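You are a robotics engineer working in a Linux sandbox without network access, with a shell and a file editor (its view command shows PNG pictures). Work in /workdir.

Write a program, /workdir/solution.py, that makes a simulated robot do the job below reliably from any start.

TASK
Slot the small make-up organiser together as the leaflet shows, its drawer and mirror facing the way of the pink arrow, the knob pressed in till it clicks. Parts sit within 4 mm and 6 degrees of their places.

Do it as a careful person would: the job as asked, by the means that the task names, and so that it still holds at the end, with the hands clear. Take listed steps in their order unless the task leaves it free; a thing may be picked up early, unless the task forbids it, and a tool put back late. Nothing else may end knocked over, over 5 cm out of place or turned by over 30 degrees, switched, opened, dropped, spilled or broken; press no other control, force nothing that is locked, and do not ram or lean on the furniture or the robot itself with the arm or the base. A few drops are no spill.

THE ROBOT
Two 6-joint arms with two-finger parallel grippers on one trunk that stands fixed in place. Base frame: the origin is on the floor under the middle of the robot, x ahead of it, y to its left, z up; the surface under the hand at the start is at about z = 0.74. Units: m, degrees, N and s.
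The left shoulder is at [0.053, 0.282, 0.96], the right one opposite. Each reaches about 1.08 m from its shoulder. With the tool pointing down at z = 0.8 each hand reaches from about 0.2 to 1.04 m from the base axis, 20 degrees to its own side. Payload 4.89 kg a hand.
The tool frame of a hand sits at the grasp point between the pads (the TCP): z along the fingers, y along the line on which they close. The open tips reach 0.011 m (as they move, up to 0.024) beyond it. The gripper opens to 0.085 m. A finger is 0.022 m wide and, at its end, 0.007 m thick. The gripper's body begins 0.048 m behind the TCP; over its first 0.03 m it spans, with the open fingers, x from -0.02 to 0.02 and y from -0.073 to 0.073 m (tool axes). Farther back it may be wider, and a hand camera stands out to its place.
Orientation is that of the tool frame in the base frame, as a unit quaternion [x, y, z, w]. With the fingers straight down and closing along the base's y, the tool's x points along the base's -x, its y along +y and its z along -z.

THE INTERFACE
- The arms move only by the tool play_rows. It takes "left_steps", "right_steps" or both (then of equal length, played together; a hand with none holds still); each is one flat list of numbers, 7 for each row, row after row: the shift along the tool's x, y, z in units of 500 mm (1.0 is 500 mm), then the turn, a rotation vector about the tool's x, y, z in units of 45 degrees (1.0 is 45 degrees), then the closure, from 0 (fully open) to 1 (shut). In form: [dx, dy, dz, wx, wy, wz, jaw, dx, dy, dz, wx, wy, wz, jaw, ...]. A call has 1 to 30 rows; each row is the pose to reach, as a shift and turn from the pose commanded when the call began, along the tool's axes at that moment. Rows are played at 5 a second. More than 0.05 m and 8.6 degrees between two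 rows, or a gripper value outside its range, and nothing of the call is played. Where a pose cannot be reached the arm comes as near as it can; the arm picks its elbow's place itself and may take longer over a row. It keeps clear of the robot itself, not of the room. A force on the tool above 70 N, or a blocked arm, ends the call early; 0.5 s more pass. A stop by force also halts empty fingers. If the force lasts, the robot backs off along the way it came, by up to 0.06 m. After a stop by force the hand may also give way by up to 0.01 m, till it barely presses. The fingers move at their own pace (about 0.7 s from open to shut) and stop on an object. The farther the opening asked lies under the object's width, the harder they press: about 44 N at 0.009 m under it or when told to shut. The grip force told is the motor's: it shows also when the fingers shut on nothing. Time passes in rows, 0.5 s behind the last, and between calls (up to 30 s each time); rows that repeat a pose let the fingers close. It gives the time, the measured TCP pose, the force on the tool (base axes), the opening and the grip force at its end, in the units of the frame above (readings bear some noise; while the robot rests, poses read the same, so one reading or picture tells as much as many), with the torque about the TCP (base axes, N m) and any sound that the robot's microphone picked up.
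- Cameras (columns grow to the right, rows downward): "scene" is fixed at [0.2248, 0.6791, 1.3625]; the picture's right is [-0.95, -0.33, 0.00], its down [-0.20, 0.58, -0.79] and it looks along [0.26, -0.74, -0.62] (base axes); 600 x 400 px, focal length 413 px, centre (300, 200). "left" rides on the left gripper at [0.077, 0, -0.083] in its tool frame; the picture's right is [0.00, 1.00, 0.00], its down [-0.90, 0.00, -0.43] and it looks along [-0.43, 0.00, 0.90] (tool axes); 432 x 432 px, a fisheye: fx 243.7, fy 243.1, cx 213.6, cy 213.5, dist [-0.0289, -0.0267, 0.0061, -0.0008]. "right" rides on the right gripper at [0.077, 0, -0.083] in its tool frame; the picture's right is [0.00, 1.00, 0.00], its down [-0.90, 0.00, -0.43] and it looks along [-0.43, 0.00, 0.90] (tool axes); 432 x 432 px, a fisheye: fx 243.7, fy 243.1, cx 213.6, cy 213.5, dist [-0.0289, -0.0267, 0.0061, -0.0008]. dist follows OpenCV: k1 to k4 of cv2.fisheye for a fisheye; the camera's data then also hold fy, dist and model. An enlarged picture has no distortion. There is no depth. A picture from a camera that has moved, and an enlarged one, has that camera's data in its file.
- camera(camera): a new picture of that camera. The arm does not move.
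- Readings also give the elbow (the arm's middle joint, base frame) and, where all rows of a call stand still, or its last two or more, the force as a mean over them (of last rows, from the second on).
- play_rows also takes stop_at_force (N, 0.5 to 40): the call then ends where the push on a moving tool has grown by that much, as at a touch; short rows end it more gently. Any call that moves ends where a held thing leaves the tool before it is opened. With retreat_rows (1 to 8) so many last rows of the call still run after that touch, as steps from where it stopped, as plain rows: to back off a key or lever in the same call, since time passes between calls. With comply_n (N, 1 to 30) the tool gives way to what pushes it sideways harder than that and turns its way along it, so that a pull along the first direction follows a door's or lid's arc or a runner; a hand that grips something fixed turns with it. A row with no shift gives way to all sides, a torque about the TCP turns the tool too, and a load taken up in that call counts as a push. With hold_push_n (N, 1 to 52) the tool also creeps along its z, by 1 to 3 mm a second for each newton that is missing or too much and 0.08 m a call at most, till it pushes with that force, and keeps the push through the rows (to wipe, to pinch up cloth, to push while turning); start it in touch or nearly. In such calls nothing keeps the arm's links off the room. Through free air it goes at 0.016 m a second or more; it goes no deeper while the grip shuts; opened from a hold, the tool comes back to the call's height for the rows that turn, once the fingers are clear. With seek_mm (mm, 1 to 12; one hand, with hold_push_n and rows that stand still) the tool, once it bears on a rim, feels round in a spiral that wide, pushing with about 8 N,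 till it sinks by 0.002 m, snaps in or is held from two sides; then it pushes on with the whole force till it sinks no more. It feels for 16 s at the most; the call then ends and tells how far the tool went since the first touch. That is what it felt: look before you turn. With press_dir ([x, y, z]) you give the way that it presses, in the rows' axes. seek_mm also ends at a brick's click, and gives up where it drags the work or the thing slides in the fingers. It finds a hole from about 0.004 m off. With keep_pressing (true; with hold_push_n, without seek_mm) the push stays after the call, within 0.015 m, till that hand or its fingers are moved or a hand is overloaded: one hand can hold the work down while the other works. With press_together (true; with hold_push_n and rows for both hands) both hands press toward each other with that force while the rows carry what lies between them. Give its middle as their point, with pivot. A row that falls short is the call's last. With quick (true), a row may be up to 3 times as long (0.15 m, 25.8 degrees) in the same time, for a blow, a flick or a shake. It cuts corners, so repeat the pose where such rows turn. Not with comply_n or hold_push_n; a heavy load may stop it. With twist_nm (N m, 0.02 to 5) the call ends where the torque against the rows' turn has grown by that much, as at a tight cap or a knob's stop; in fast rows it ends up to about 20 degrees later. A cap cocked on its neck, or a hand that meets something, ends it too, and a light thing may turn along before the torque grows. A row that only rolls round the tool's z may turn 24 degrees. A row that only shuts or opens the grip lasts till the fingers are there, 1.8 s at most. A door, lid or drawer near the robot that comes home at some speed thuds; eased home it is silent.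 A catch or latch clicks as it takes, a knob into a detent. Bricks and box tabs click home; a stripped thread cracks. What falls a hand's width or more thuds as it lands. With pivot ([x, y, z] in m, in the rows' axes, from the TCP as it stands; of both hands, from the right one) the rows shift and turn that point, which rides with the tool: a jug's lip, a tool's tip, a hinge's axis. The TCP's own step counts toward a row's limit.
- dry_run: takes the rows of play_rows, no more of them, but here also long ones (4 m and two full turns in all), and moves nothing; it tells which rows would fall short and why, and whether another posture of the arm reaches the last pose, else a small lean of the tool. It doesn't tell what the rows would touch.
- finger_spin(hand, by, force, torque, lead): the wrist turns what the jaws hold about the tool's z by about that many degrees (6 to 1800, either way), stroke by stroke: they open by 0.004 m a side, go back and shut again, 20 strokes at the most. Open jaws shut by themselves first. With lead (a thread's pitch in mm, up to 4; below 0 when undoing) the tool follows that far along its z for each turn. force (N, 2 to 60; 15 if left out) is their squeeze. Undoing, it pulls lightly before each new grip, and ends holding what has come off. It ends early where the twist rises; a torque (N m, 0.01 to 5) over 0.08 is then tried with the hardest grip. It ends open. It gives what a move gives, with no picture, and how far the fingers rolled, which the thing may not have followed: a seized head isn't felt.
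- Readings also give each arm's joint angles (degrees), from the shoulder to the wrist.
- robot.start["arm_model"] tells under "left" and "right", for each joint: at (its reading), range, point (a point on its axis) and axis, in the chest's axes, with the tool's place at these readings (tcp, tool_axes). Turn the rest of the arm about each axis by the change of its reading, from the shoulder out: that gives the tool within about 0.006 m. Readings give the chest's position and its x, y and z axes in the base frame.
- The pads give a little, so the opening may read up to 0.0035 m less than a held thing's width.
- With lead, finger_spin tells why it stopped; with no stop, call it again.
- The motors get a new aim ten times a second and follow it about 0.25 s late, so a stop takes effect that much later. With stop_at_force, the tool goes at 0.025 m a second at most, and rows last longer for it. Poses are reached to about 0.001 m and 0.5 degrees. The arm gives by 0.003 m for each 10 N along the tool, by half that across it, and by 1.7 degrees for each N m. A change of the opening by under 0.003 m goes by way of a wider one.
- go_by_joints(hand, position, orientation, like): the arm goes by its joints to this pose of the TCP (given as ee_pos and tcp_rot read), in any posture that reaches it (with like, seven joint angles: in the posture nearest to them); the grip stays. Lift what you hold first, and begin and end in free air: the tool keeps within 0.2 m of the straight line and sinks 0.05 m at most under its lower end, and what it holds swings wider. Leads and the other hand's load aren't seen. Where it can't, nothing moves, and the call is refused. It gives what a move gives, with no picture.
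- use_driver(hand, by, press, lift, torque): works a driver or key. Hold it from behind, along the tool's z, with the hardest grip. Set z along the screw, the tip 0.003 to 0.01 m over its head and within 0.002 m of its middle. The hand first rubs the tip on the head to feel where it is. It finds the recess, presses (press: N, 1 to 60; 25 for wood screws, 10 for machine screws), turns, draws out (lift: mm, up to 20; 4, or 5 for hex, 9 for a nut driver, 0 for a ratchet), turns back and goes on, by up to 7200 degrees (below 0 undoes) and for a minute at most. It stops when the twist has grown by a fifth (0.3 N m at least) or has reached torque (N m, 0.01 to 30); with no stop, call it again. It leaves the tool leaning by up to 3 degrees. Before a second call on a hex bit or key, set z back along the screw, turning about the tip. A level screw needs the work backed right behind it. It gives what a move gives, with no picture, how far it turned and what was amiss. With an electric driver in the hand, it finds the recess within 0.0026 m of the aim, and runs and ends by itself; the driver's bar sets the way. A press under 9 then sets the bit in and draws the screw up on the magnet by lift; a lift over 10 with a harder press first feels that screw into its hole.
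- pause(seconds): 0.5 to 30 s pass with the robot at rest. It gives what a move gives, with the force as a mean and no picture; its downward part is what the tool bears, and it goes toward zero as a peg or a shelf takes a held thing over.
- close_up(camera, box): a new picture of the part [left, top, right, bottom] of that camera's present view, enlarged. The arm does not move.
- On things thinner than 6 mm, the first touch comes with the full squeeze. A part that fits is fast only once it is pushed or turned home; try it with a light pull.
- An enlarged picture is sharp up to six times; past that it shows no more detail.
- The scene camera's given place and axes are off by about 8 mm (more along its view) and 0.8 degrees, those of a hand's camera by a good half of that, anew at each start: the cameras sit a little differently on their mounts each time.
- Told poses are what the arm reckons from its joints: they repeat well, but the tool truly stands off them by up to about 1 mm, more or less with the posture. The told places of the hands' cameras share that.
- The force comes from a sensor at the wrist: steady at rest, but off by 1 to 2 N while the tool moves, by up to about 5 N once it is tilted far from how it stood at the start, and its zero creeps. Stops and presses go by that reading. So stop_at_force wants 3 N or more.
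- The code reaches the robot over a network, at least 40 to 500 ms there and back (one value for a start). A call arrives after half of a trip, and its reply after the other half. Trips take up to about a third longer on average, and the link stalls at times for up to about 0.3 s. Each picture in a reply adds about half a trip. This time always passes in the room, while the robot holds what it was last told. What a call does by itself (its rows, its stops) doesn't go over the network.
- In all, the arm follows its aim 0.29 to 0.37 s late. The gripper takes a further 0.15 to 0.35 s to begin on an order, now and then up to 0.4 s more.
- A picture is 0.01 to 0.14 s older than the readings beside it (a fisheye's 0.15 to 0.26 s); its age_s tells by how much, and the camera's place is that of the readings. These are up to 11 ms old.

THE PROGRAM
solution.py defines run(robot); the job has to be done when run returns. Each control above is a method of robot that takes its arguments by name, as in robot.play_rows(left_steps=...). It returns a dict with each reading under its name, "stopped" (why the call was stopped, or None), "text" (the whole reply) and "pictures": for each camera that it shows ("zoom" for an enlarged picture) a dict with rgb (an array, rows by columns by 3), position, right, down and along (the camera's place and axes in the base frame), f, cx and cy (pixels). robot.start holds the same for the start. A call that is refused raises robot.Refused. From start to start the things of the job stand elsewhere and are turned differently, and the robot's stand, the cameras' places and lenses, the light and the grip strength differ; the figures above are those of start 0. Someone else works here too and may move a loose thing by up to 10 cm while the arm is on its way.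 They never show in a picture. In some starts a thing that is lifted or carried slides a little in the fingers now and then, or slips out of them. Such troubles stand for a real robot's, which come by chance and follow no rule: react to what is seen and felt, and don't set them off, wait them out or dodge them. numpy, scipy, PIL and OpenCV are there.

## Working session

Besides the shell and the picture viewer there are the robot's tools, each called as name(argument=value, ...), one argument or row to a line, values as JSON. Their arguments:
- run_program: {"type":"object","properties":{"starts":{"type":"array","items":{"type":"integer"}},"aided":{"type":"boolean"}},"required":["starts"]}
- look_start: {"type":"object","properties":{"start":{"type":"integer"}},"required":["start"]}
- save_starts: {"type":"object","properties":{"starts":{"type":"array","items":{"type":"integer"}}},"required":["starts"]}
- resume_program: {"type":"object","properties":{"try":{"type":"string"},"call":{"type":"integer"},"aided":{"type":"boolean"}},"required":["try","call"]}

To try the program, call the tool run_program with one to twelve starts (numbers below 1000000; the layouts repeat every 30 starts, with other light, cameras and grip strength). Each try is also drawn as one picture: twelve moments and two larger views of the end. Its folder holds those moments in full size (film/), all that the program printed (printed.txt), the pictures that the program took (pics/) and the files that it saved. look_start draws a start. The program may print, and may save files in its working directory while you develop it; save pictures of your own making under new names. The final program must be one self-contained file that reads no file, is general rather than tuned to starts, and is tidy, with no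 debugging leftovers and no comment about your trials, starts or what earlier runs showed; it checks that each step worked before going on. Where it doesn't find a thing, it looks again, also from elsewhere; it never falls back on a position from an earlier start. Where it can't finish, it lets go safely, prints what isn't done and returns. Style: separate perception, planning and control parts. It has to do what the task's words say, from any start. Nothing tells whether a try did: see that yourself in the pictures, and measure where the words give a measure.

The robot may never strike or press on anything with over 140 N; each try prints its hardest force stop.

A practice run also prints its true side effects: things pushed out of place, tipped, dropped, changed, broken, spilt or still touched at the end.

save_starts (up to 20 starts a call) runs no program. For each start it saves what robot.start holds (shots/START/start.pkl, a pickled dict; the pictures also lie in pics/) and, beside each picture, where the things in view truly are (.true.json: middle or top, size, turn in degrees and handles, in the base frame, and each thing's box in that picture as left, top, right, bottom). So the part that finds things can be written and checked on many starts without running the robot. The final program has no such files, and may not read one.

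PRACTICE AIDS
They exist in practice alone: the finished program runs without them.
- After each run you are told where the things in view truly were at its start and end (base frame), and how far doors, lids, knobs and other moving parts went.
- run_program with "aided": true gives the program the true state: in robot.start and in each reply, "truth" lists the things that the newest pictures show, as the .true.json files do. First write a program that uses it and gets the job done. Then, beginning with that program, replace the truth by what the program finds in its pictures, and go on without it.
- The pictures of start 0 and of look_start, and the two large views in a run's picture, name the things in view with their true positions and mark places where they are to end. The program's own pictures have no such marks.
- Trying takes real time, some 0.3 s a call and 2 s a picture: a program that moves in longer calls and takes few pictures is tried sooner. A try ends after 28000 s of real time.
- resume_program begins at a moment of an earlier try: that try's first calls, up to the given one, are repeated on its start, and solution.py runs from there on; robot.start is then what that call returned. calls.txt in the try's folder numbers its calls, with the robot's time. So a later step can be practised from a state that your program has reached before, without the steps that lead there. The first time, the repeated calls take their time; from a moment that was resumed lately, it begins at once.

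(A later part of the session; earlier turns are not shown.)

View /workdir/pics/sc0.png

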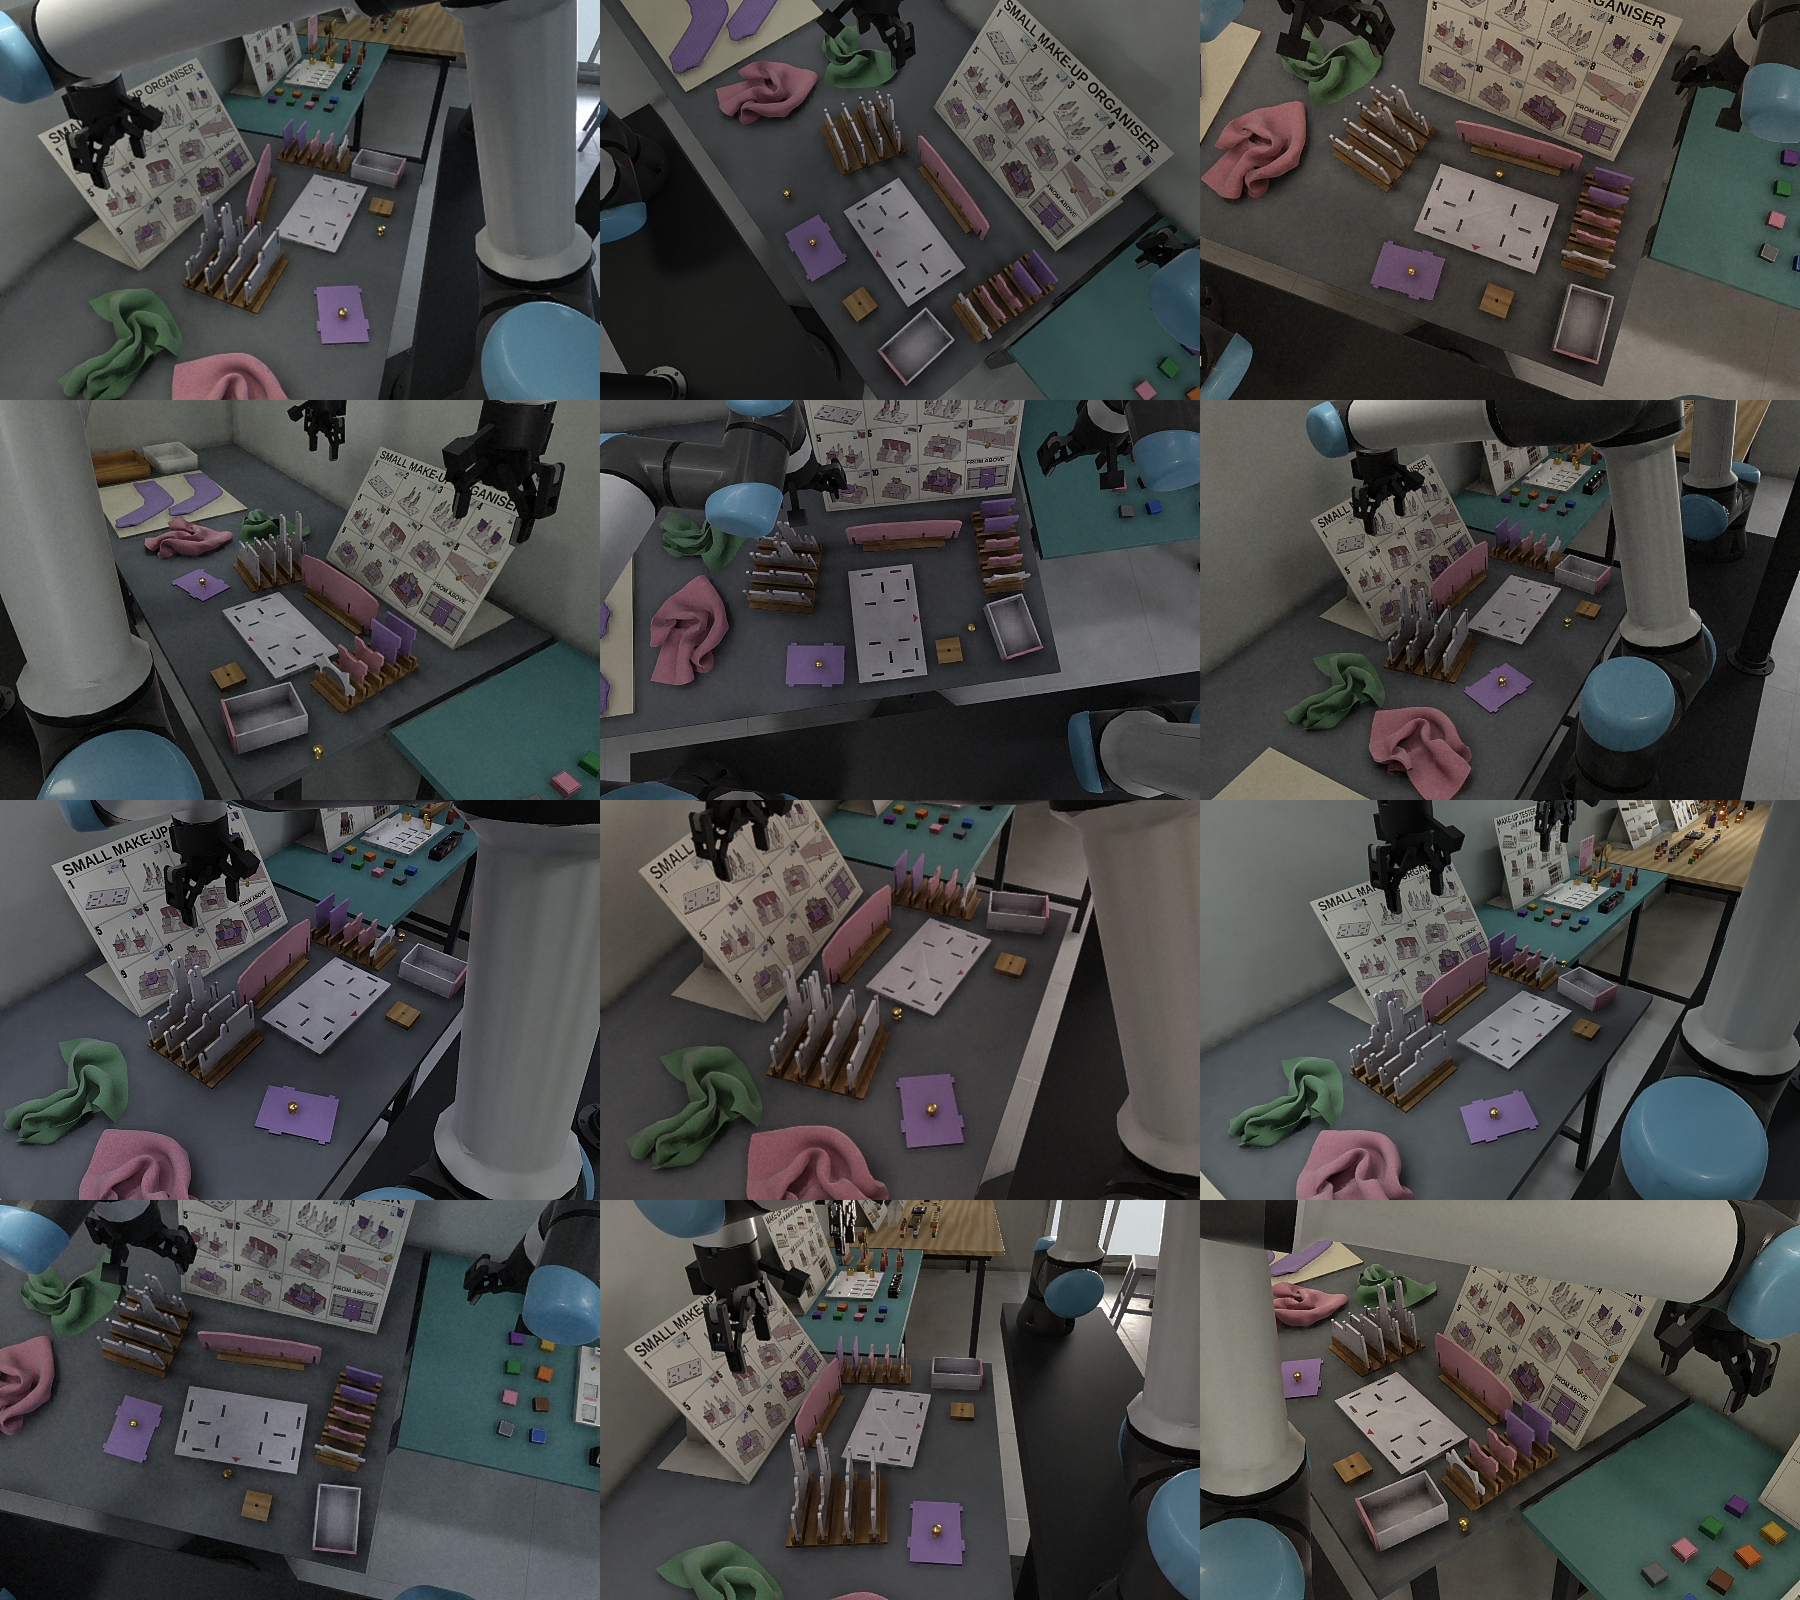

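View /workdir/pics/sc1.png

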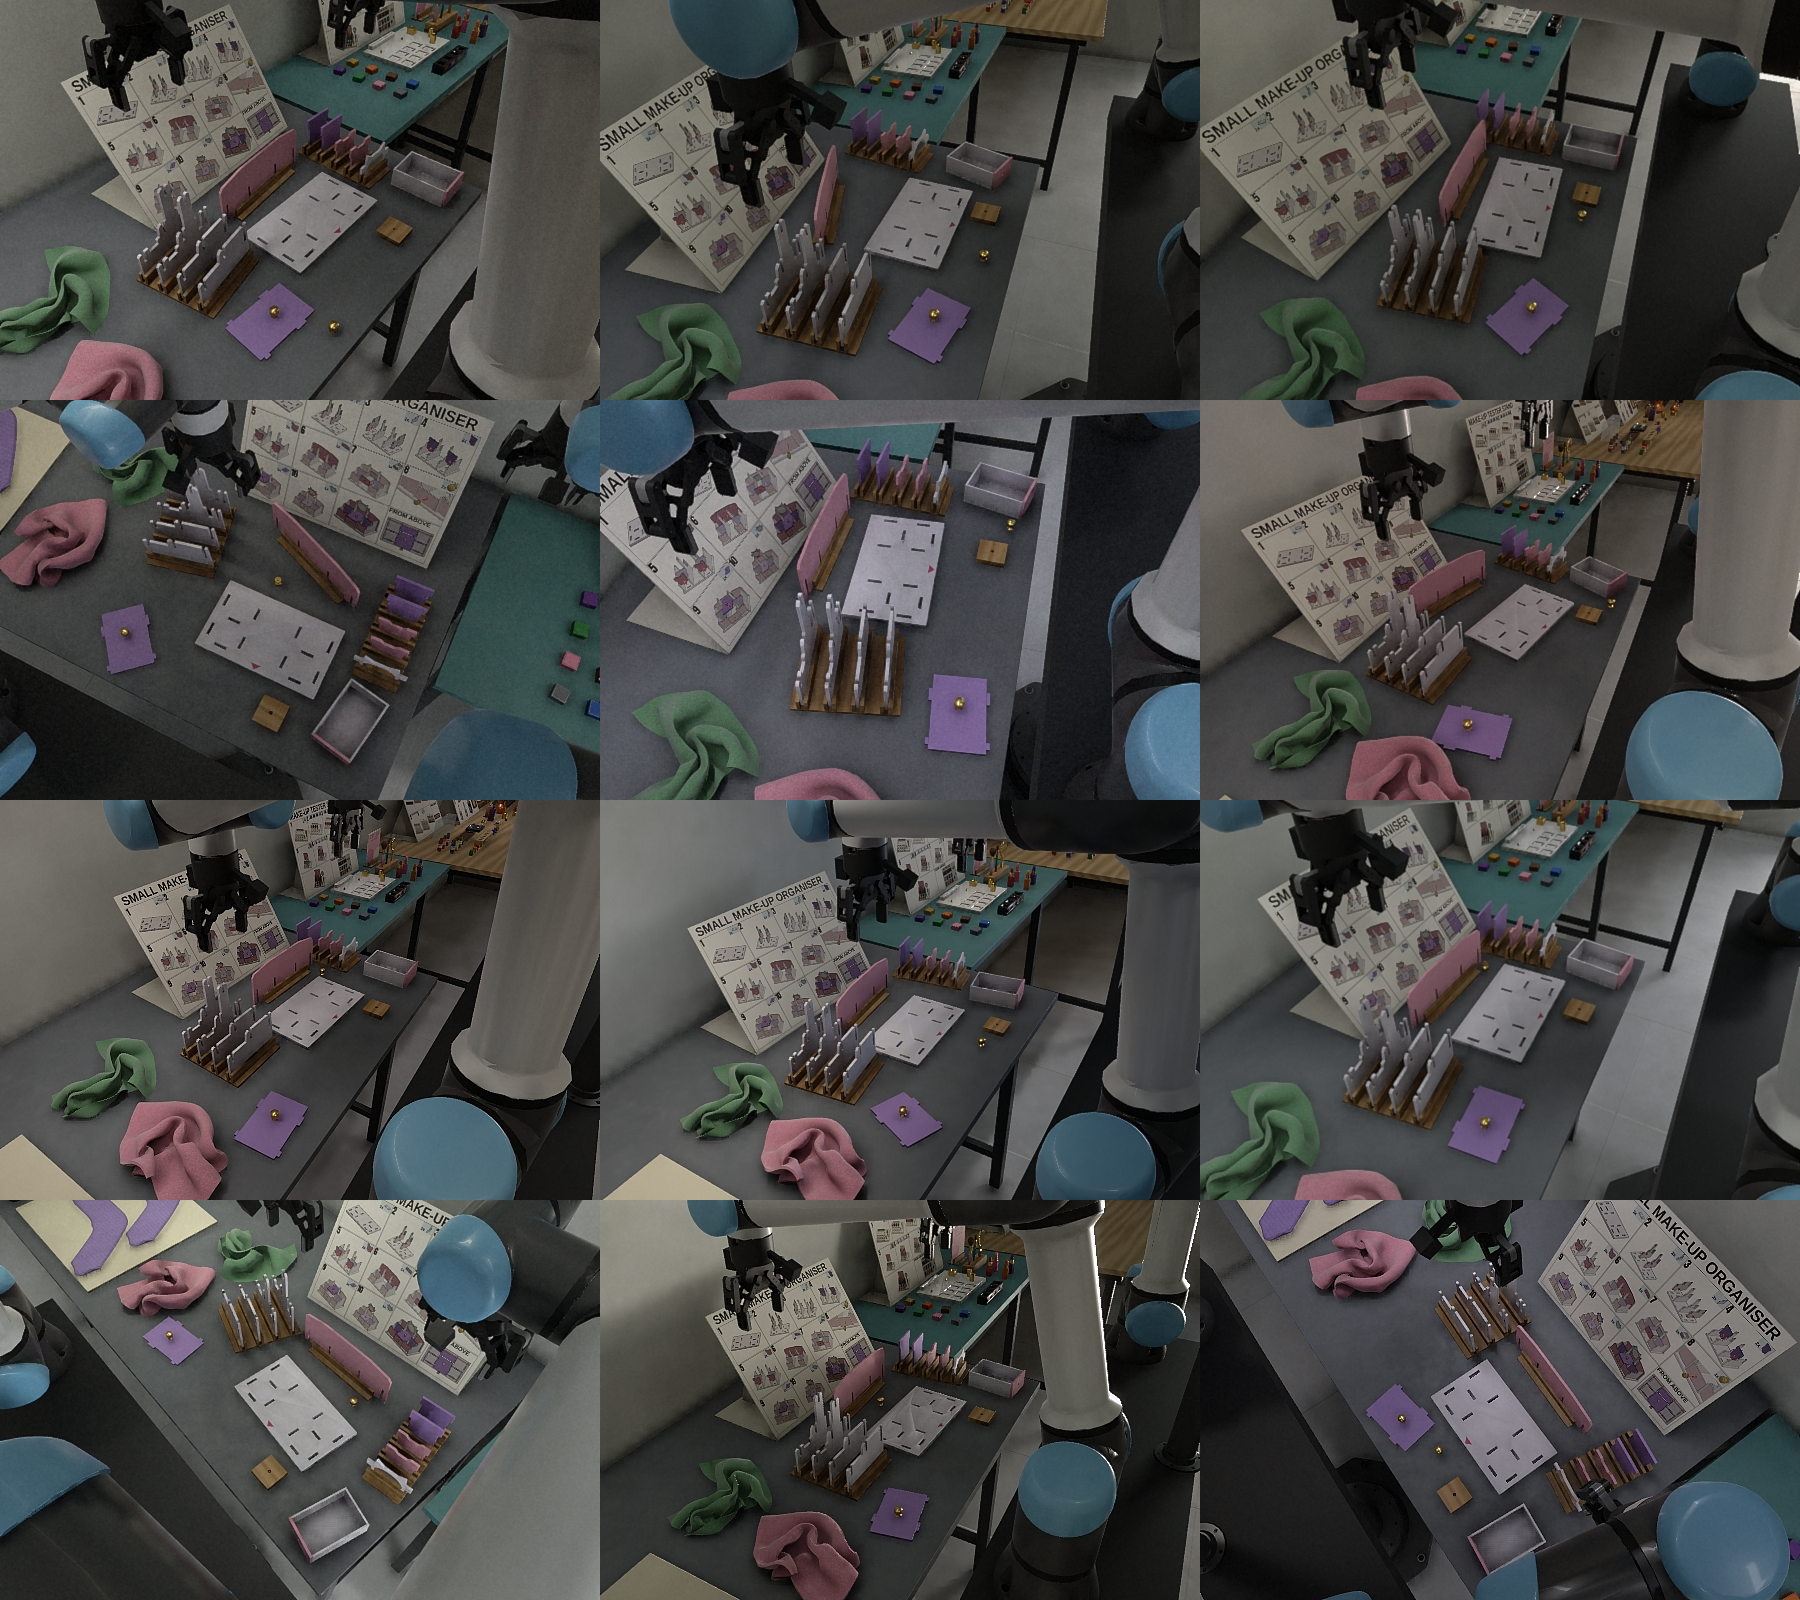

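```bash
mkdir -p /workdir/dev; cd /workdir; cat > dev/base0.py <<'E'
import numpy as np, cv2, pickle
from scipy.spatial.transform import Rotation as Rot
def Rz(a): return Rot.from_euler('z',a,degrees=True).as_matrix()
def Ry(a): return Rot.from_euler('y',a,degrees=True).as_matrix()
def Rx(a): return Rot.from_euler('x',a,degrees=True).as_matrix()
DOWN=np.diag([-1.,1,-1])
class Arm:
    def __init__(s,robot,h):
        s.r=robot;s.h=h;s.last=robot.start;s.sync();s.jaw=0.
    def meas(s): return np.array(s.last[s.h+'_ee_pos']),Rot.from_quat(s.last[s.h+'_tcp_rot']).as_matrix()
    def sync(s): s.p,s.R=s.meas()
    def go(s,p=None,R=None,jaw=None,step=0.045,hold=1,**kw):
        p=s.p if p is None else np.array(p,float);R=s.R if R is None else R
        if jaw is not None:s.jaw=jaw
        while True:
            d=s.R.T@(p-s.p);w=Rot.from_matrix(s.R.T@R).as_rotvec(degrees=True)
            n=max(1,int(np.ceil(max(np.linalg.norm(d)/step,np.linalg.norm(w)/8.4))))
            m=min(n,30-hold);rows=[]
            for i in list(range(1,m+1))+[m]*hold: rows+=[*(d*i/n/0.5),*(w*i/n/45),s.jaw]
            s.last=s.r.play_rows(**{s.h+'_steps':[float(x) for x in rows]},**kw)
            if s.last['stopped']:
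                print('stopped',s.last['stopped']);s.sync();return s.last
            s.p=s.p+s.R@d*m/n;s.R=s.R@Rot.from_rotvec(w*m/n,degrees=True).as_matrix()
            if m==n:return s.last
def proj(c,P):
    P=np.atleast_2d(P)-c['position'];x=P@c['right'];y=P@c['down'];z=P@c['along']
    if c.get('model')=='fisheye':
        r=np.hypot(x,y)+1e-12;t=np.arctan2(r,z);k=c['dist'];td=t*(1+k[0]*t**2+k[1]*t**4+k[2]*t**6+k[3]*t**8)
        return np.c_[c['cx']+c['f']*td*x/r,c['cy']+c['fy']*td*y/r]
    return np.c_[c['cx']+c['f']*x/z,c['cy']+c.get('fy',c['f'])*y/z]
def save(name,pic):
    cv2.imwrite(name+'.png',pic['rgb'][:,:,::-1]);pickle.dump(pic,open(name+'.pkl','wb'))
E
cat dev/base0.py > solution.py; cat >> solution.py <<'E'
def run(robot):
    L=Arm(robot,'left');R=Arm(robot,'right')
    print(robot.start.get('truth'))
    r=L.go([0.5,0.25,1.08]);print(r['text']);print(r.keys(),r['pictures'].keys())
    r=L.go([0.53,0.06,1.03],Rz(-9)@Ry(-38)@DOWN);print(r['text'])
    r=robot.camera(camera='left');print(r['text']);save('leaf',r['pictures']['left'])
    r=robot.close_up(camera='left',box=[50,80,380,340]);print(r['text']);save('leafz',r['pictures']['zoom'])
    print({k:(v if k!='rgb' else v.shape) for k,v in r['pictures']['zoom'].items()})
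    for i in range(4):
        for j in range(3):
            x=100+i*76;y=150+j*70
            r=robot.close_up(camera='left',box=[x-55,y-55,x+55,y+55]);save(f'leaf{i}{j}',r['pictures']['zoom'])
    print({k:(v if k!='rgb' else v.shape) for k,v in r['pictures']['zoom'].items()}); print(r['text'])
E
```

```text
(no output)
```

run_program(
  starts=[0],
  aided=true,
)

```text
start 0: the program ran to its end; ended at 6 s after 16 calls; force stops 0; side effects: none; picture: runs/004_start0/film.png
truly, at the start (base frame, m): white organiser floor middle [0.4, -0.022, 0.745], turned -94.0 degrees; low white side middle [0.446, 0.217, 0.789], turned -94.0 degrees; low white side middle [0.486, 0.214, 0.789], turned -94.0 degrees; tall white wall middle [0.526, 0.211, 0.82], turned -94.0 degrees; tall white wall middle [0.566, 0.208, 0.82], turned -94.0 degrees; pink pocket front middle [0.448, -0.229, 0.778], turned -91.0 degrees; lilac divider middle [0.524, -0.23, 0.789], turned -91.0 degrees; pink pocket front middle [0.486, -0.229, 0.778], turned -91.0 degrees; lilac divider middle [0.562, -0.23, 0.789], turned -91.0 degrees; long pink back middle [0.55, -0.011, 0.794], turned -79.0 degrees; small organiser drawer middle [0.31, -0.211, 0.762], turned -96.0 degrees; lilac drawer cover middle [0.291, 0.236, 0.752], turned -158.0 degrees; cat-ear mirror middle [0.41, -0.228, 0.779], turned -91.0 degrees; gold drawer knob middle [0.263, 0.011, 0.751], turned -94.0 degrees; leaflet middle [0.75, 0.048, 0.873], turned -99.0 degrees; wide panel rack middle [0.506, 0.213, 0.754], turned -94.0 degrees
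truly, at the end (base frame, m): white organiser floor middle [0.4, -0.022, 0.745], turned -94.0 degrees; low white side middle [0.446, 0.217, 0.789], turned -94.0 degrees; low white side middle [0.486, 0.214, 0.789], turned -94.0 degrees; tall white wall middle [0.526, 0.211, 0.82], turned -94.0 degrees; tall white wall middle [0.566, 0.208, 0.82], turned -94.0 degrees; pink pocket front middle [0.448, -0.229, 0.778], turned -91.0 degrees; lilac divider middle [0.524, -0.23, 0.789], turned -91.0 degrees; pink pocket front middle [0.486, -0.229, 0.778], turned -91.0 degrees; lilac divider middle [0.562, -0.23, 0.789], turned -91.0 degrees; long pink back middle [0.55, -0.011, 0.794], turned -79.0 degrees; small organiser drawer middle [0.31, -0.211, 0.762], turned -96.0 degrees; lilac drawer cover middle [0.291, 0.236, 0.752], turned -158.0 degrees; cat-ear mirror middle [0.41, -0.228, 0.779], turned -91.0 degrees; gold drawer knob middle [0.263, 0.011, 0.751], turned -94.0 degrees; long panel rack middle [0.55, -0.011, 0.752], turned -79.0 degrees; leaflet middle [0.75, 0.048, 0.873], turned -99.0 degrees
 [0.5004, 0.2494, 1.0794]
left_tcp_rot: [-0.001, 1.0, 0.0, 0.0]
left_force: [-0.2, 0.0, -0.3]
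left_moment: [-0.01, -0.03, -0.01]
left_opening: 0.0852
left_grasp_force: 0.1
left_joint angles: [4.7, -4.6, 0.0, 103.8, 99.2, 90.0, 4.8]
left_elbow: [0.0251, 0.416, 1.3838]
right_ee_pos: [0.5804, -0.3225, 1.0731]
right_tcp_rot: [0.0, 1.0, 0.0, 0.0]
right_force: [0.3, 0.0, 0.0]
right_moment: [0.01, 0.05, 0.0]
right_opening: 0.0852
right_grasp_force: 0.0
right_joint angles: [-4.0, 3.5, 0.0, 96.6, 100.2, 90.0, -4.0]
right_elbow: [0.087, -0.415, 1.384]
left joints allow a turn about the tool's z of: [180.0, -170.0]
chest position: [-0.0001, 0.0, 0.96]
chest axes: [[1.0, 0.0001, -0.0001], [-0.0001, 1.0, 0.0], [0.0001, 0.0, 1.0]]
dict_keys(['stopped', 'text', 't', 'left_ee_pos', 'left_tcp_rot', 'left_force', 'left_moment', 'left_opening', 'left_grasp_force', 'left_joint angles', 'left_elbow', 'right_ee_pos', 'right_tcp_rot', 'right_force', 'right_moment', 'right_opening', 'right_grasp_force', 'right_joint angles', 'right_elbow', "left joints allow a turn about the tool's z of", 'chest position', 'chest axes', 'truth', 'pictures']) dict_keys([])
t: 3.9
left_ee_pos: [0.5297, 0.06, 1.03]
left_tcp_rot: [0.072, 0.943, -0.026, 0.325]
left_force: [-2.7, 1.2, -1.5]
left_moment: [-0.22, -0.46, -0.04]
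left_opening: 0.0852
left_grasp_force: 0.0
left_joint angles: [29.6, 5.7, 0.0, 118.6, 160.4, 102.6, 16.7]
left_elbow: [0.093, 0.3928, 1.3829]
right_ee_pos: [0.5803, -0.3226, 1.0732]
right_tcp_rot: [0.0, 1.0, 0.0, 0.0]
right_force: [0.2, -0.2, -0.2]
right_moment: [0.03, 0.05, 0.0]
right_opening: 0.0852
right_grasp_force: 0.1
right_joint angles: [-4.0, 3.5, 0.0, 96.6, 100.2, 90.0, -4.0]
right_elbow: [0.087, -0.415, 1.384]
left joints allow a turn about the tool's z of: [190.0, -150.0]
chest position: [-0.0001, 0.0, 0.96]
chest axes: [[1.0, 0.0, 0.0], [0.0, 1.0, 0.0], [0.0, 0.0, 1.0]]
taken
0.89 times; it has an f, cx and cy of its own
{'position': array([0.4194, 0.078 , 1.048 ]), 'right': array([ 0.1527,  0.9883, -0.0032]), 'down': array([ 0.4429, -0.0656,  0.8941]), 'along': array([ 0.8835, -0.138 , -0.4477]), 'f': 217.5, 'cx': 212.7, 'cy': 222.1, 'age_s': 0.187, 'rgb': (432, 432, 3)}
{'position': array([0.4194, 0.078 , 1.0481]), 'right': array([ 0.1527,  0.9883, -0.0033]), 'down': array([ 0.4427, -0.0655,  0.8942]), 'along': array([ 0.8835, -0.138 , -0.4476]), 'f': 552.9, 'cx': -138.5, 'cy': -31.1, 'age_s': 0.196, 'rgb': (432, 432, 3)}
2.27 times; it has an f, cx and cy of its own
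```

```bash
cd /workdir; ls runs/004_start0 runs/004_start0/pics; head -c 1500 runs/004_start0/printed.txt; cat runs/004_start0/calls.txt | cut -c1-200 | head -5
```

```text
runs/004_start0:
calls.txt
film
film.png
leaf.pkl
leaf.png
leaf00.pkl
leaf00.png
leaf01.pkl
leaf01.png
leaf02.pkl
leaf02.png
leaf10.pkl
leaf10.png
leaf11.pkl
leaf11.png
leaf12.pkl
leaf12.png
leaf20.pkl
leaf20.png
leaf21.pkl
leaf21.png
leaf22.pkl
leaf22.png
leaf30.pkl
leaf30.png
leaf31.pkl
leaf31.png
leaf32.pkl
leaf32.png
leafz.pkl
leafz.png
pics
printed.txt
solution.py

runs/004_start0/pics:
000_left.json
000_left.png
000_right.json
000_right.png
000_scene.json
000_scene.png
003_left.json
003_left.png
004_zoom.json
004_zoom.png
005_zoom.json
005_zoom.png
006_zoom.json
006_zoom.png
007_zoom.json
007_zoom.png
008_zoom.json
008_zoom.png
009_zoom.json
009_zoom.png
011_zoom.json
011_zoom.png
012_zoom.json
012_zoom.png
013_zoom.json
013_zoom.png
014_zoom.json
014_zoom.png
015_zoom.json
015_zoom.png
016_zoom.json
016_zoom.png
017_zoom.json
017_zoom.png
[{'name': 'white organiser floor', 'centre': [0.4, -0.022, 0.745], 'size': [0.24, 0.14, 0.01], 'yaw': -94.0, 'tilt': 0, 'foot_top_z': [0.74, 0.75]}, {'name': 'low white side', 'centre': [0.446, 0.217, 0.789], 'size': [0.13, 0.005, 0.086], 'yaw': -94.0, 'tilt': 0, 'foot_top_z': [0.746, 0.832]}, {'name': 'low white side', 'centre': [0.486, 0.214, 0.789], 'size': [0.13, 0.005, 0.086], 'yaw': -94.0, 'tilt': 0, 'foot_top_z': [0.746, 0.832]}, {'name': 'tall white wall', 'centre': [0.526, 0.211, 0.82], 'size': [0.13, 0.005, 0.148], 'yaw': -94.0, 'tilt': 0, 'foot_top_z': [0.746, 0.894]}, {'name': 'tall white wall', 'centre': [0.566, 0.208, 0.82], 'size': [0.13, 0.005, 0.148], 'yaw': -94.0, 'tilt': 0, 'foot_top_z': [0.746, 0.894]}, {'name': 'pink pocket front', 'centre':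 [0.448, -0.229, 0.778], 'size': [0.07, 0.005, 0.064], 'yaw': -91.0, 'tilt': 0, 'foot_top_z': [0.746, 0.81]}, {'name': 'lilac divider', 'centre': [0.524, -0.23, 0.789], 'size': [0.07, 0.005, 0.086], 'yaw': -91.0, 'tilt': 0, 'foot_top_z': [0.746, 0.832]}, {'name': 'pink pocket front', 'centre': [0.486, -0.229, 0.778], 'size': [0.07, 0.005, 0.064], 'yaw': -91.0, 'tilt': 0, 'foot_top_z': [0.746, 0.81]}, {'name': 'lilac divider', 'centre': [0.562, -0.23, 0.789], 'size': [0.07, 0.005, 0.086], 'yaw': -91.0, 'tilt': 0, 'foot_top_z': [0.746, 0.832]}, {'name': 'long pink back', 'centre': [0.55, -0.011, 0.794], 'size': [0.238, 0.005, 0.096], 'yaw': -79.0, 'tilt': 0, 'foot_top_z': [0.746, 0.842]}, {'name': 'small organiser drawer1 1.9 s play_rows
2 3.9 s play_rows
3 4.0 s camera
4 4.2 s close_up
5 4.3 s close_up
```

View /workdir/runs/004_start0/leafz.png

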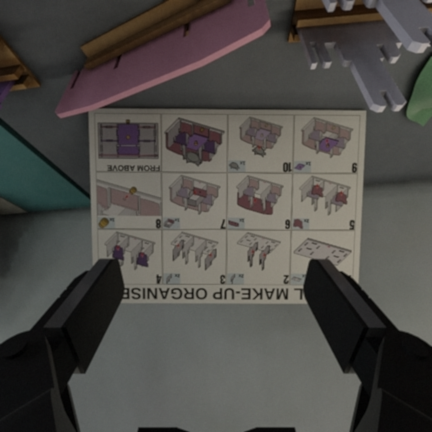

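```bash
cd /workdir; cat >> dev/base0.py <<'E'
def zoom(robot,cam,c,P,m=5):
    u=proj(c,P);a=u.min(0)-m;b=u.max(0)+m
    return robot.close_up(camera=cam,box=[float(max(0,a[0])),float(max(0,a[1])),float(min(432,b[0])),float(min(432,b[1]))])['pictures']['zoom']
def box(c,s,yaw):
    return np.array([np.array(c)+Rz(yaw)@(np.array(s)*[i,j,k]/2) for i in(-1,1) for j in(-1,1) for k in(-1,1)])
E
cat dev/base0.py > solution.py; cat >> solution.py <<'E'
def run(robot):
    L=Arm(robot,'left');R=Arm(robot,'right')
    T=robot.start.get('truth')
    r=L.go([0.5,0.25,1.08])
    r=L.go([0.55,0.06,1.05],Rz(-9)@Ry(-45)@DOWN)
    c=robot.camera(camera='left')['pictures']['left']
    z={'position': np.array([0.4194, 0.078 , 1.048 ]), 'right': np.array([ 0.1527,  0.9883, -0.0032]), 'down': np.array([ 0.4429, -0.0656,  0.8941]), 'along': np.array([ 0.8835, -0.138 , -0.4477]), 'f': 217.5, 'cx': 212.7, 'cy': 222.1}
    def pt(u,v): return z['position']+0.335*(z['along']+z['right']*(u-z['cx'])/z['f']+z['down']*(v-z['cy'])/z['f'])
    ims=[]
    for j in range(3):
        row=[]
        for i in range(4):
            x=358-i*66;y=286-j*58
            p=zoom(robot,'left',c,np.array([pt(x,y),pt(x-66,y-58)]),1);row.append(p['rgb'][::-1,::-1,::-1])
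        ims.append(np.hstack(row))
    cv2.imwrite('leaflet.png',np.vstack(ims))
    # floor
    L.go([0.40,-0.022,0.92],DOWN);c=robot.camera(camera='left')['pictures']['left'];save('f0',c)
    save('floor',zoom(robot,'left',c,box(T[0]['centre'],T[0]['size'],T[0]['yaw'])))
    for i in(-1,1):
        save(f'floor{i}',zoom(robot,'left',c,box(np.array(T[0]['centre'])+[0,0.06*i,0],[.13,.14,.01],T[0]['yaw'])))
    # wide rack
    L.go([0.40,0.21,0.98],DOWN)
    L.go([0.39,0.22,0.92],Rz(-4)@Ry(-25)@DOWN);c=robot.camera(camera='left')['pictures']['left']
    for k in (1,3): save(f'p{k}',zoom(robot,'left',c,box(T[k]['centre'],T[k]['size'],T[k]['yaw'])))
    L.go([0.30,0.236,0.85],DOWN);c=robot.camera(camera='left')['pictures']['left']
    for k in (11,): save(f'p{k}',zoom(robot,'left',c,box(T[k]['centre'],T[k]['size'],T[k]['yaw'])))
    L.go([0.27,0.011,0.82],DOWN);c=robot.camera(camera='left')['pictures']['left']
    for k in (13,): save(f'p{k}',zoom(robot,'left',c,box(T[k]['centre'],T[k]['size'],T[k]['yaw'])))
    L.go([0.42,-0.03,0.86],Rz(11)@Ry(-30)@DOWN);c=robot.camera(camera='left')['pictures']['left']
    for k in (9,): save(f'p{k}',zoom(robot,'left',c,box(T[k]['centre'],T[k]['size'],T[k]['yaw'])))
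    L.go([0.4,0.0,1.05],DOWN);L.go([0.4,0.3,1.05],DOWN)
    R.go([0.36,-0.22,0.87],Ry(-20)@DOWN);c=robot.camera(camera='right')['pictures']['right']
    for k in (12,5,6,10): save(f'p{k}',zoom(robot,'right',c,box(T[k]['centre'],T[k]['size'] if k!=10 else [.078,.119,.044],T[k]['yaw'])))
    r=R.go([0.23,-0.21,0.82],Ry(-10)@DOWN);c=robot.camera(camera='right')['pictures']['right'];print(r['text'])
    for k in (10,): save(f'q{k}',zoom(robot,'right',c,box(T[k]['centre'],[.078,.119,.044],T[k]['yaw'])))
E
```

```text
(no output)
```

run_program(
  starts=[0],
  aided=true,
)

```text
start 0: the program ran to its end; ended at 30 s after 45 calls; force stops 0; side effects: none; picture: runs/005_start0/film.png
truly, at the start (base frame, m): white organiser floor middle [0.4, -0.022, 0.745], turned -94.0 degrees; low white side middle [0.446, 0.217, 0.789], turned -94.0 degrees; low white side middle [0.486, 0.214, 0.789], turned -94.0 degrees; tall white wall middle [0.526, 0.211, 0.82], turned -94.0 degrees; tall white wall middle [0.566, 0.208, 0.82], turned -94.0 degrees; pink pocket front middle [0.448, -0.229, 0.778], turned -91.0 degrees; lilac divider middle [0.524, -0.23, 0.789], turned -91.0 degrees; pink pocket front middle [0.486, -0.229, 0.778], turned -91.0 degrees; lilac divider middle [0.562, -0.23, 0.789], turned -91.0 degrees; long pink back middle [0.55, -0.011, 0.794], turned -79.0 degrees; small organiser drawer middle [0.31, -0.211, 0.762], turned -96.0 degrees; lilac drawer cover middle [0.291, 0.236, 0.752], turned -158.0 degrees; cat-ear mirror middle [0.41, -0.228, 0.779], turned -91.0 degrees; gold drawer knob middle [0.263, 0.011, 0.751], turned -94.0 degrees; leaflet middle [0.75, 0.048, 0.873], turned -99.0 degrees; wide panel rack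 middle [0.506, 0.213, 0.754], turned -94.0 degrees
truly, at the end (base frame, m): white organiser floor middle [0.4, -0.022, 0.745], turned -94.0 degrees; low white side middle [0.446, 0.217, 0.789], turned -94.0 degrees; low white side middle [0.486, 0.214, 0.789], turned -94.0 degrees; tall white wall middle [0.526, 0.211, 0.82], turned -94.0 degrees; tall white wall middle [0.566, 0.208, 0.82], turned -94.0 degrees; pink pocket front middle [0.448, -0.229, 0.778], turned -91.0 degrees; lilac divider middle [0.524, -0.23, 0.789], turned -91.0 degrees; pink pocket front middle [0.486, -0.229, 0.778], turned -91.0 degrees; lilac divider middle [0.562, -0.23, 0.789], turned -91.0 degrees; long pink back middle [0.55, -0.011, 0.794], turned -79.0 degrees; small organiser drawer middle [0.31, -0.211, 0.762], turned -96.0 degrees; lilac drawer cover middle [0.291, 0.236, 0.752], turned -158.0 degrees; cat-ear mirror middle [0.41, -0.228, 0.779], turned -91.0 degrees; gold drawer knob middle [0.263, 0.011, 0.751], turned -94.0 degrees; knob holder middle [0.276, -0.075, 0.746], turned -90.0 degrees; narrow panel rack middle [0.486, -0.229, 0.754], turned -91.0 degrees
t: 29.8
left_ee_pos: [0.3998, 0.2994, 1.05]
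left_tcp_rot: [0.0, 1.0, 0.001, 0.0]
left_force: [-0.3, 0.0, -0.1]
left_moment: [0.0, -0.05, 0.01]
left_opening: 0.0852
left_grasp_force: 0.0
left_joint angles: [-2.2, -20.9, 0.0, 120.4, 99.5, 90.1, -2.2]
left_elbow: [-0.0911, 0.4068, 1.3569]
right_ee_pos: [0.264, -0.2133, 0.833]
right_tcp_rot: [0.003, 0.994, 0.001, 0.111]
right_force: [0.1, -0.2, 0.3]
right_moment: [0.06, 0.02, 0.02]
right_opening: 0.0852
right_grasp_force: 0.0
right_joint angles: [22.2, -13.6, 0.0, 159.5, 157.7, 94.7, 22.0]
right_elbow: [-0.035, -0.451, 1.3731]
right hand out of reach, approached as far as the arm can: row 4 (row 4: the arm would meet the robot's body; short by 0.036 m and 3.0 degrees)
right joints allow a turn about the tool's z of: [150.0, -190.0]
chest position: [-0.0001, 0.0, 0.96]
chest axes: [[1.0, 0.0, 0.0], [0.0, 1.0, 0.0], [0.0, 0.0, 1.0]]
```

View /workdir/runs/005_start0/leaflet.png

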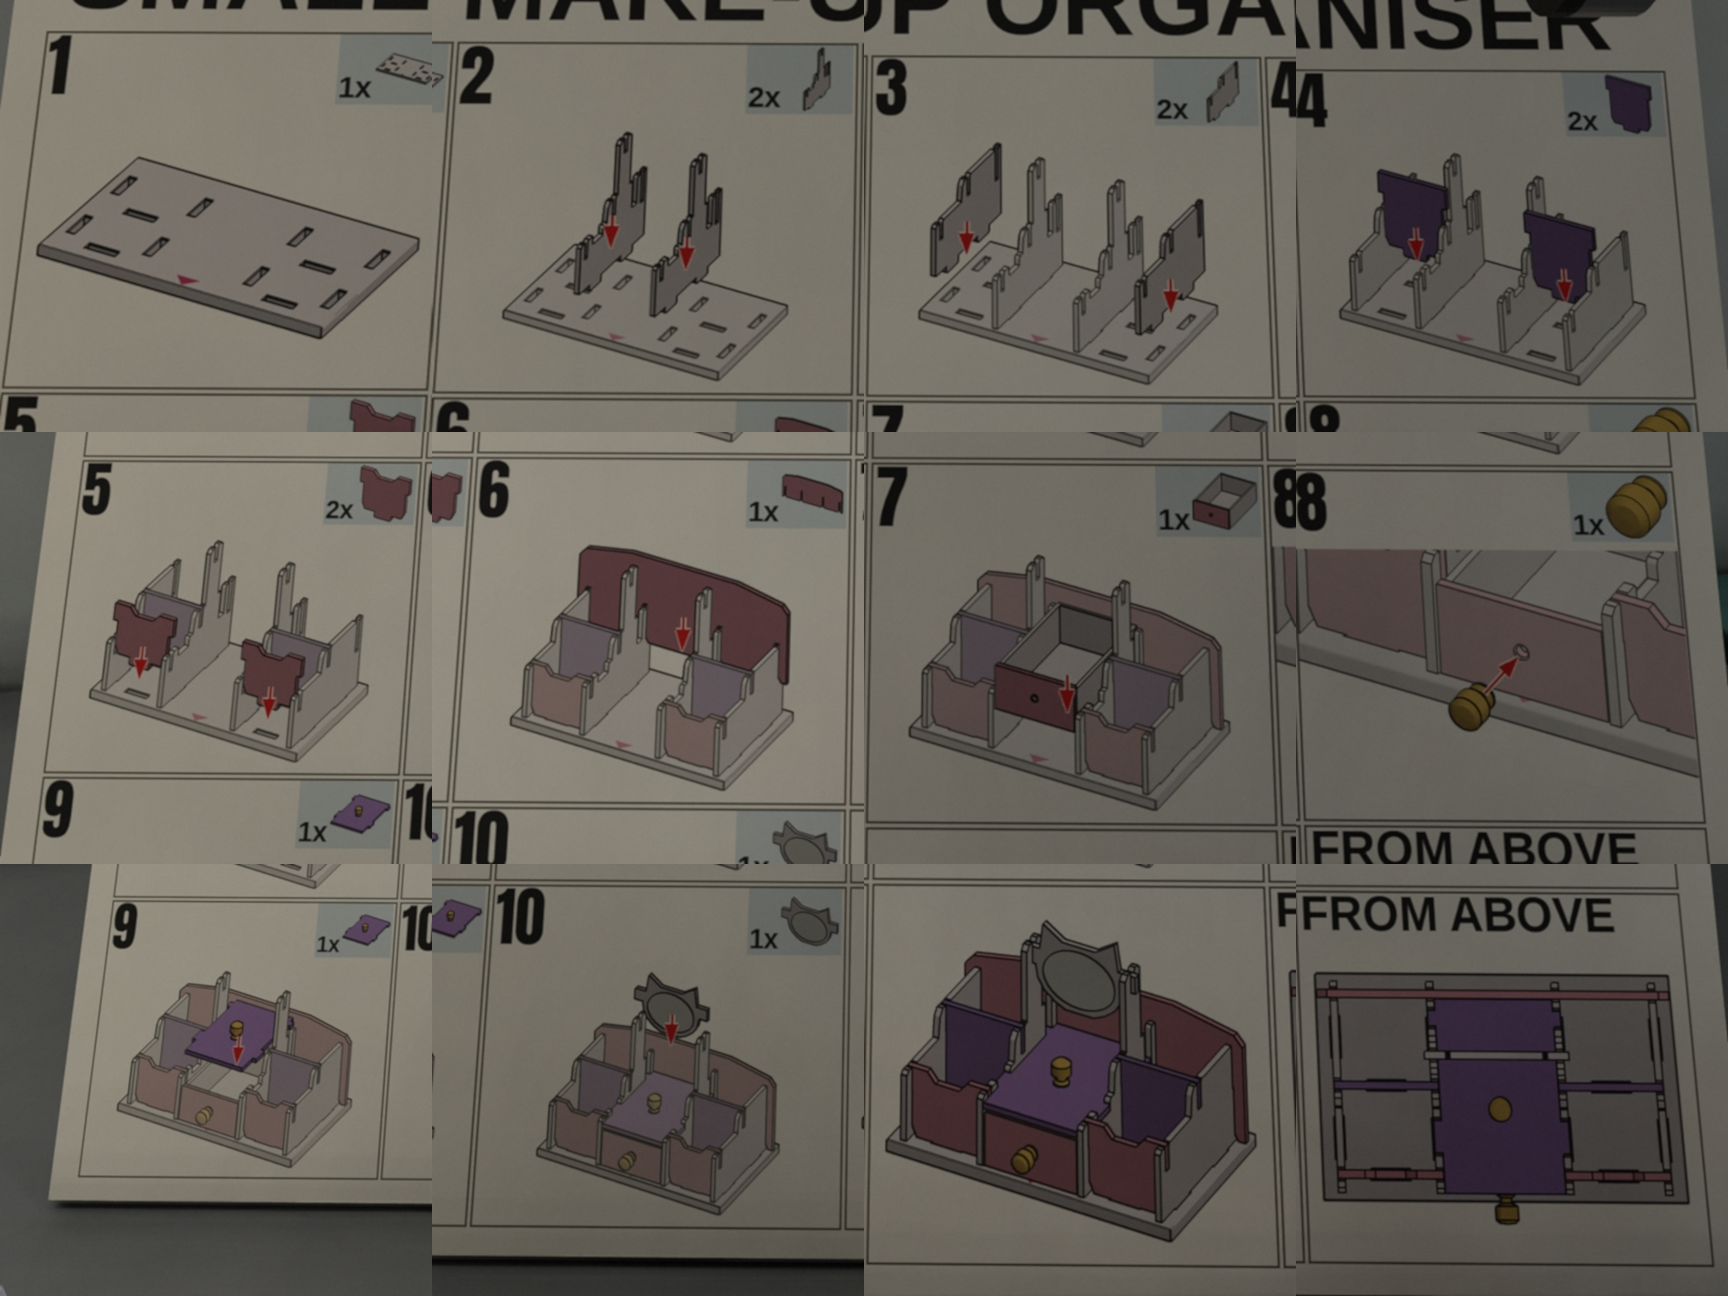

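```bash
cd /workdir; cat > dev/mont.py <<'E'
import sys,cv2,numpy as np
# mont.py out cols gain files...
out=sys.argv[1];cols=int(sys.argv[2]);g=float(sys.argv[3]);ims=[]
for f in sys.argv[4:]:
    im=cv2.imread(f);im=np.clip(im*g,0,255).astype(np.uint8)
    if ims and im.shape!=ims[0].shape: im=cv2.resize(im,ims[0].shape[1::-1])
    cv2.putText(im,f.split('/')[-1][:-4],(4,14),0,0.45,(0,255,255),1);ims.append(im)
while len(ims)%cols: ims.append(ims[0]*0)
cv2.imwrite(out,np.vstack([np.hstack(ims[i:i+cols]) for i in range(0,len(ims),cols)]))
E
cd runs/005_start0; python3 ../../dev/mont.py ../../pics/m.png 4 1.5 floor.png floor1.png floor-1.png p1.png p3.png p11.png p13.png p9.png p12.png p5.png p6.png q10.png
```

```text
(no output)
```

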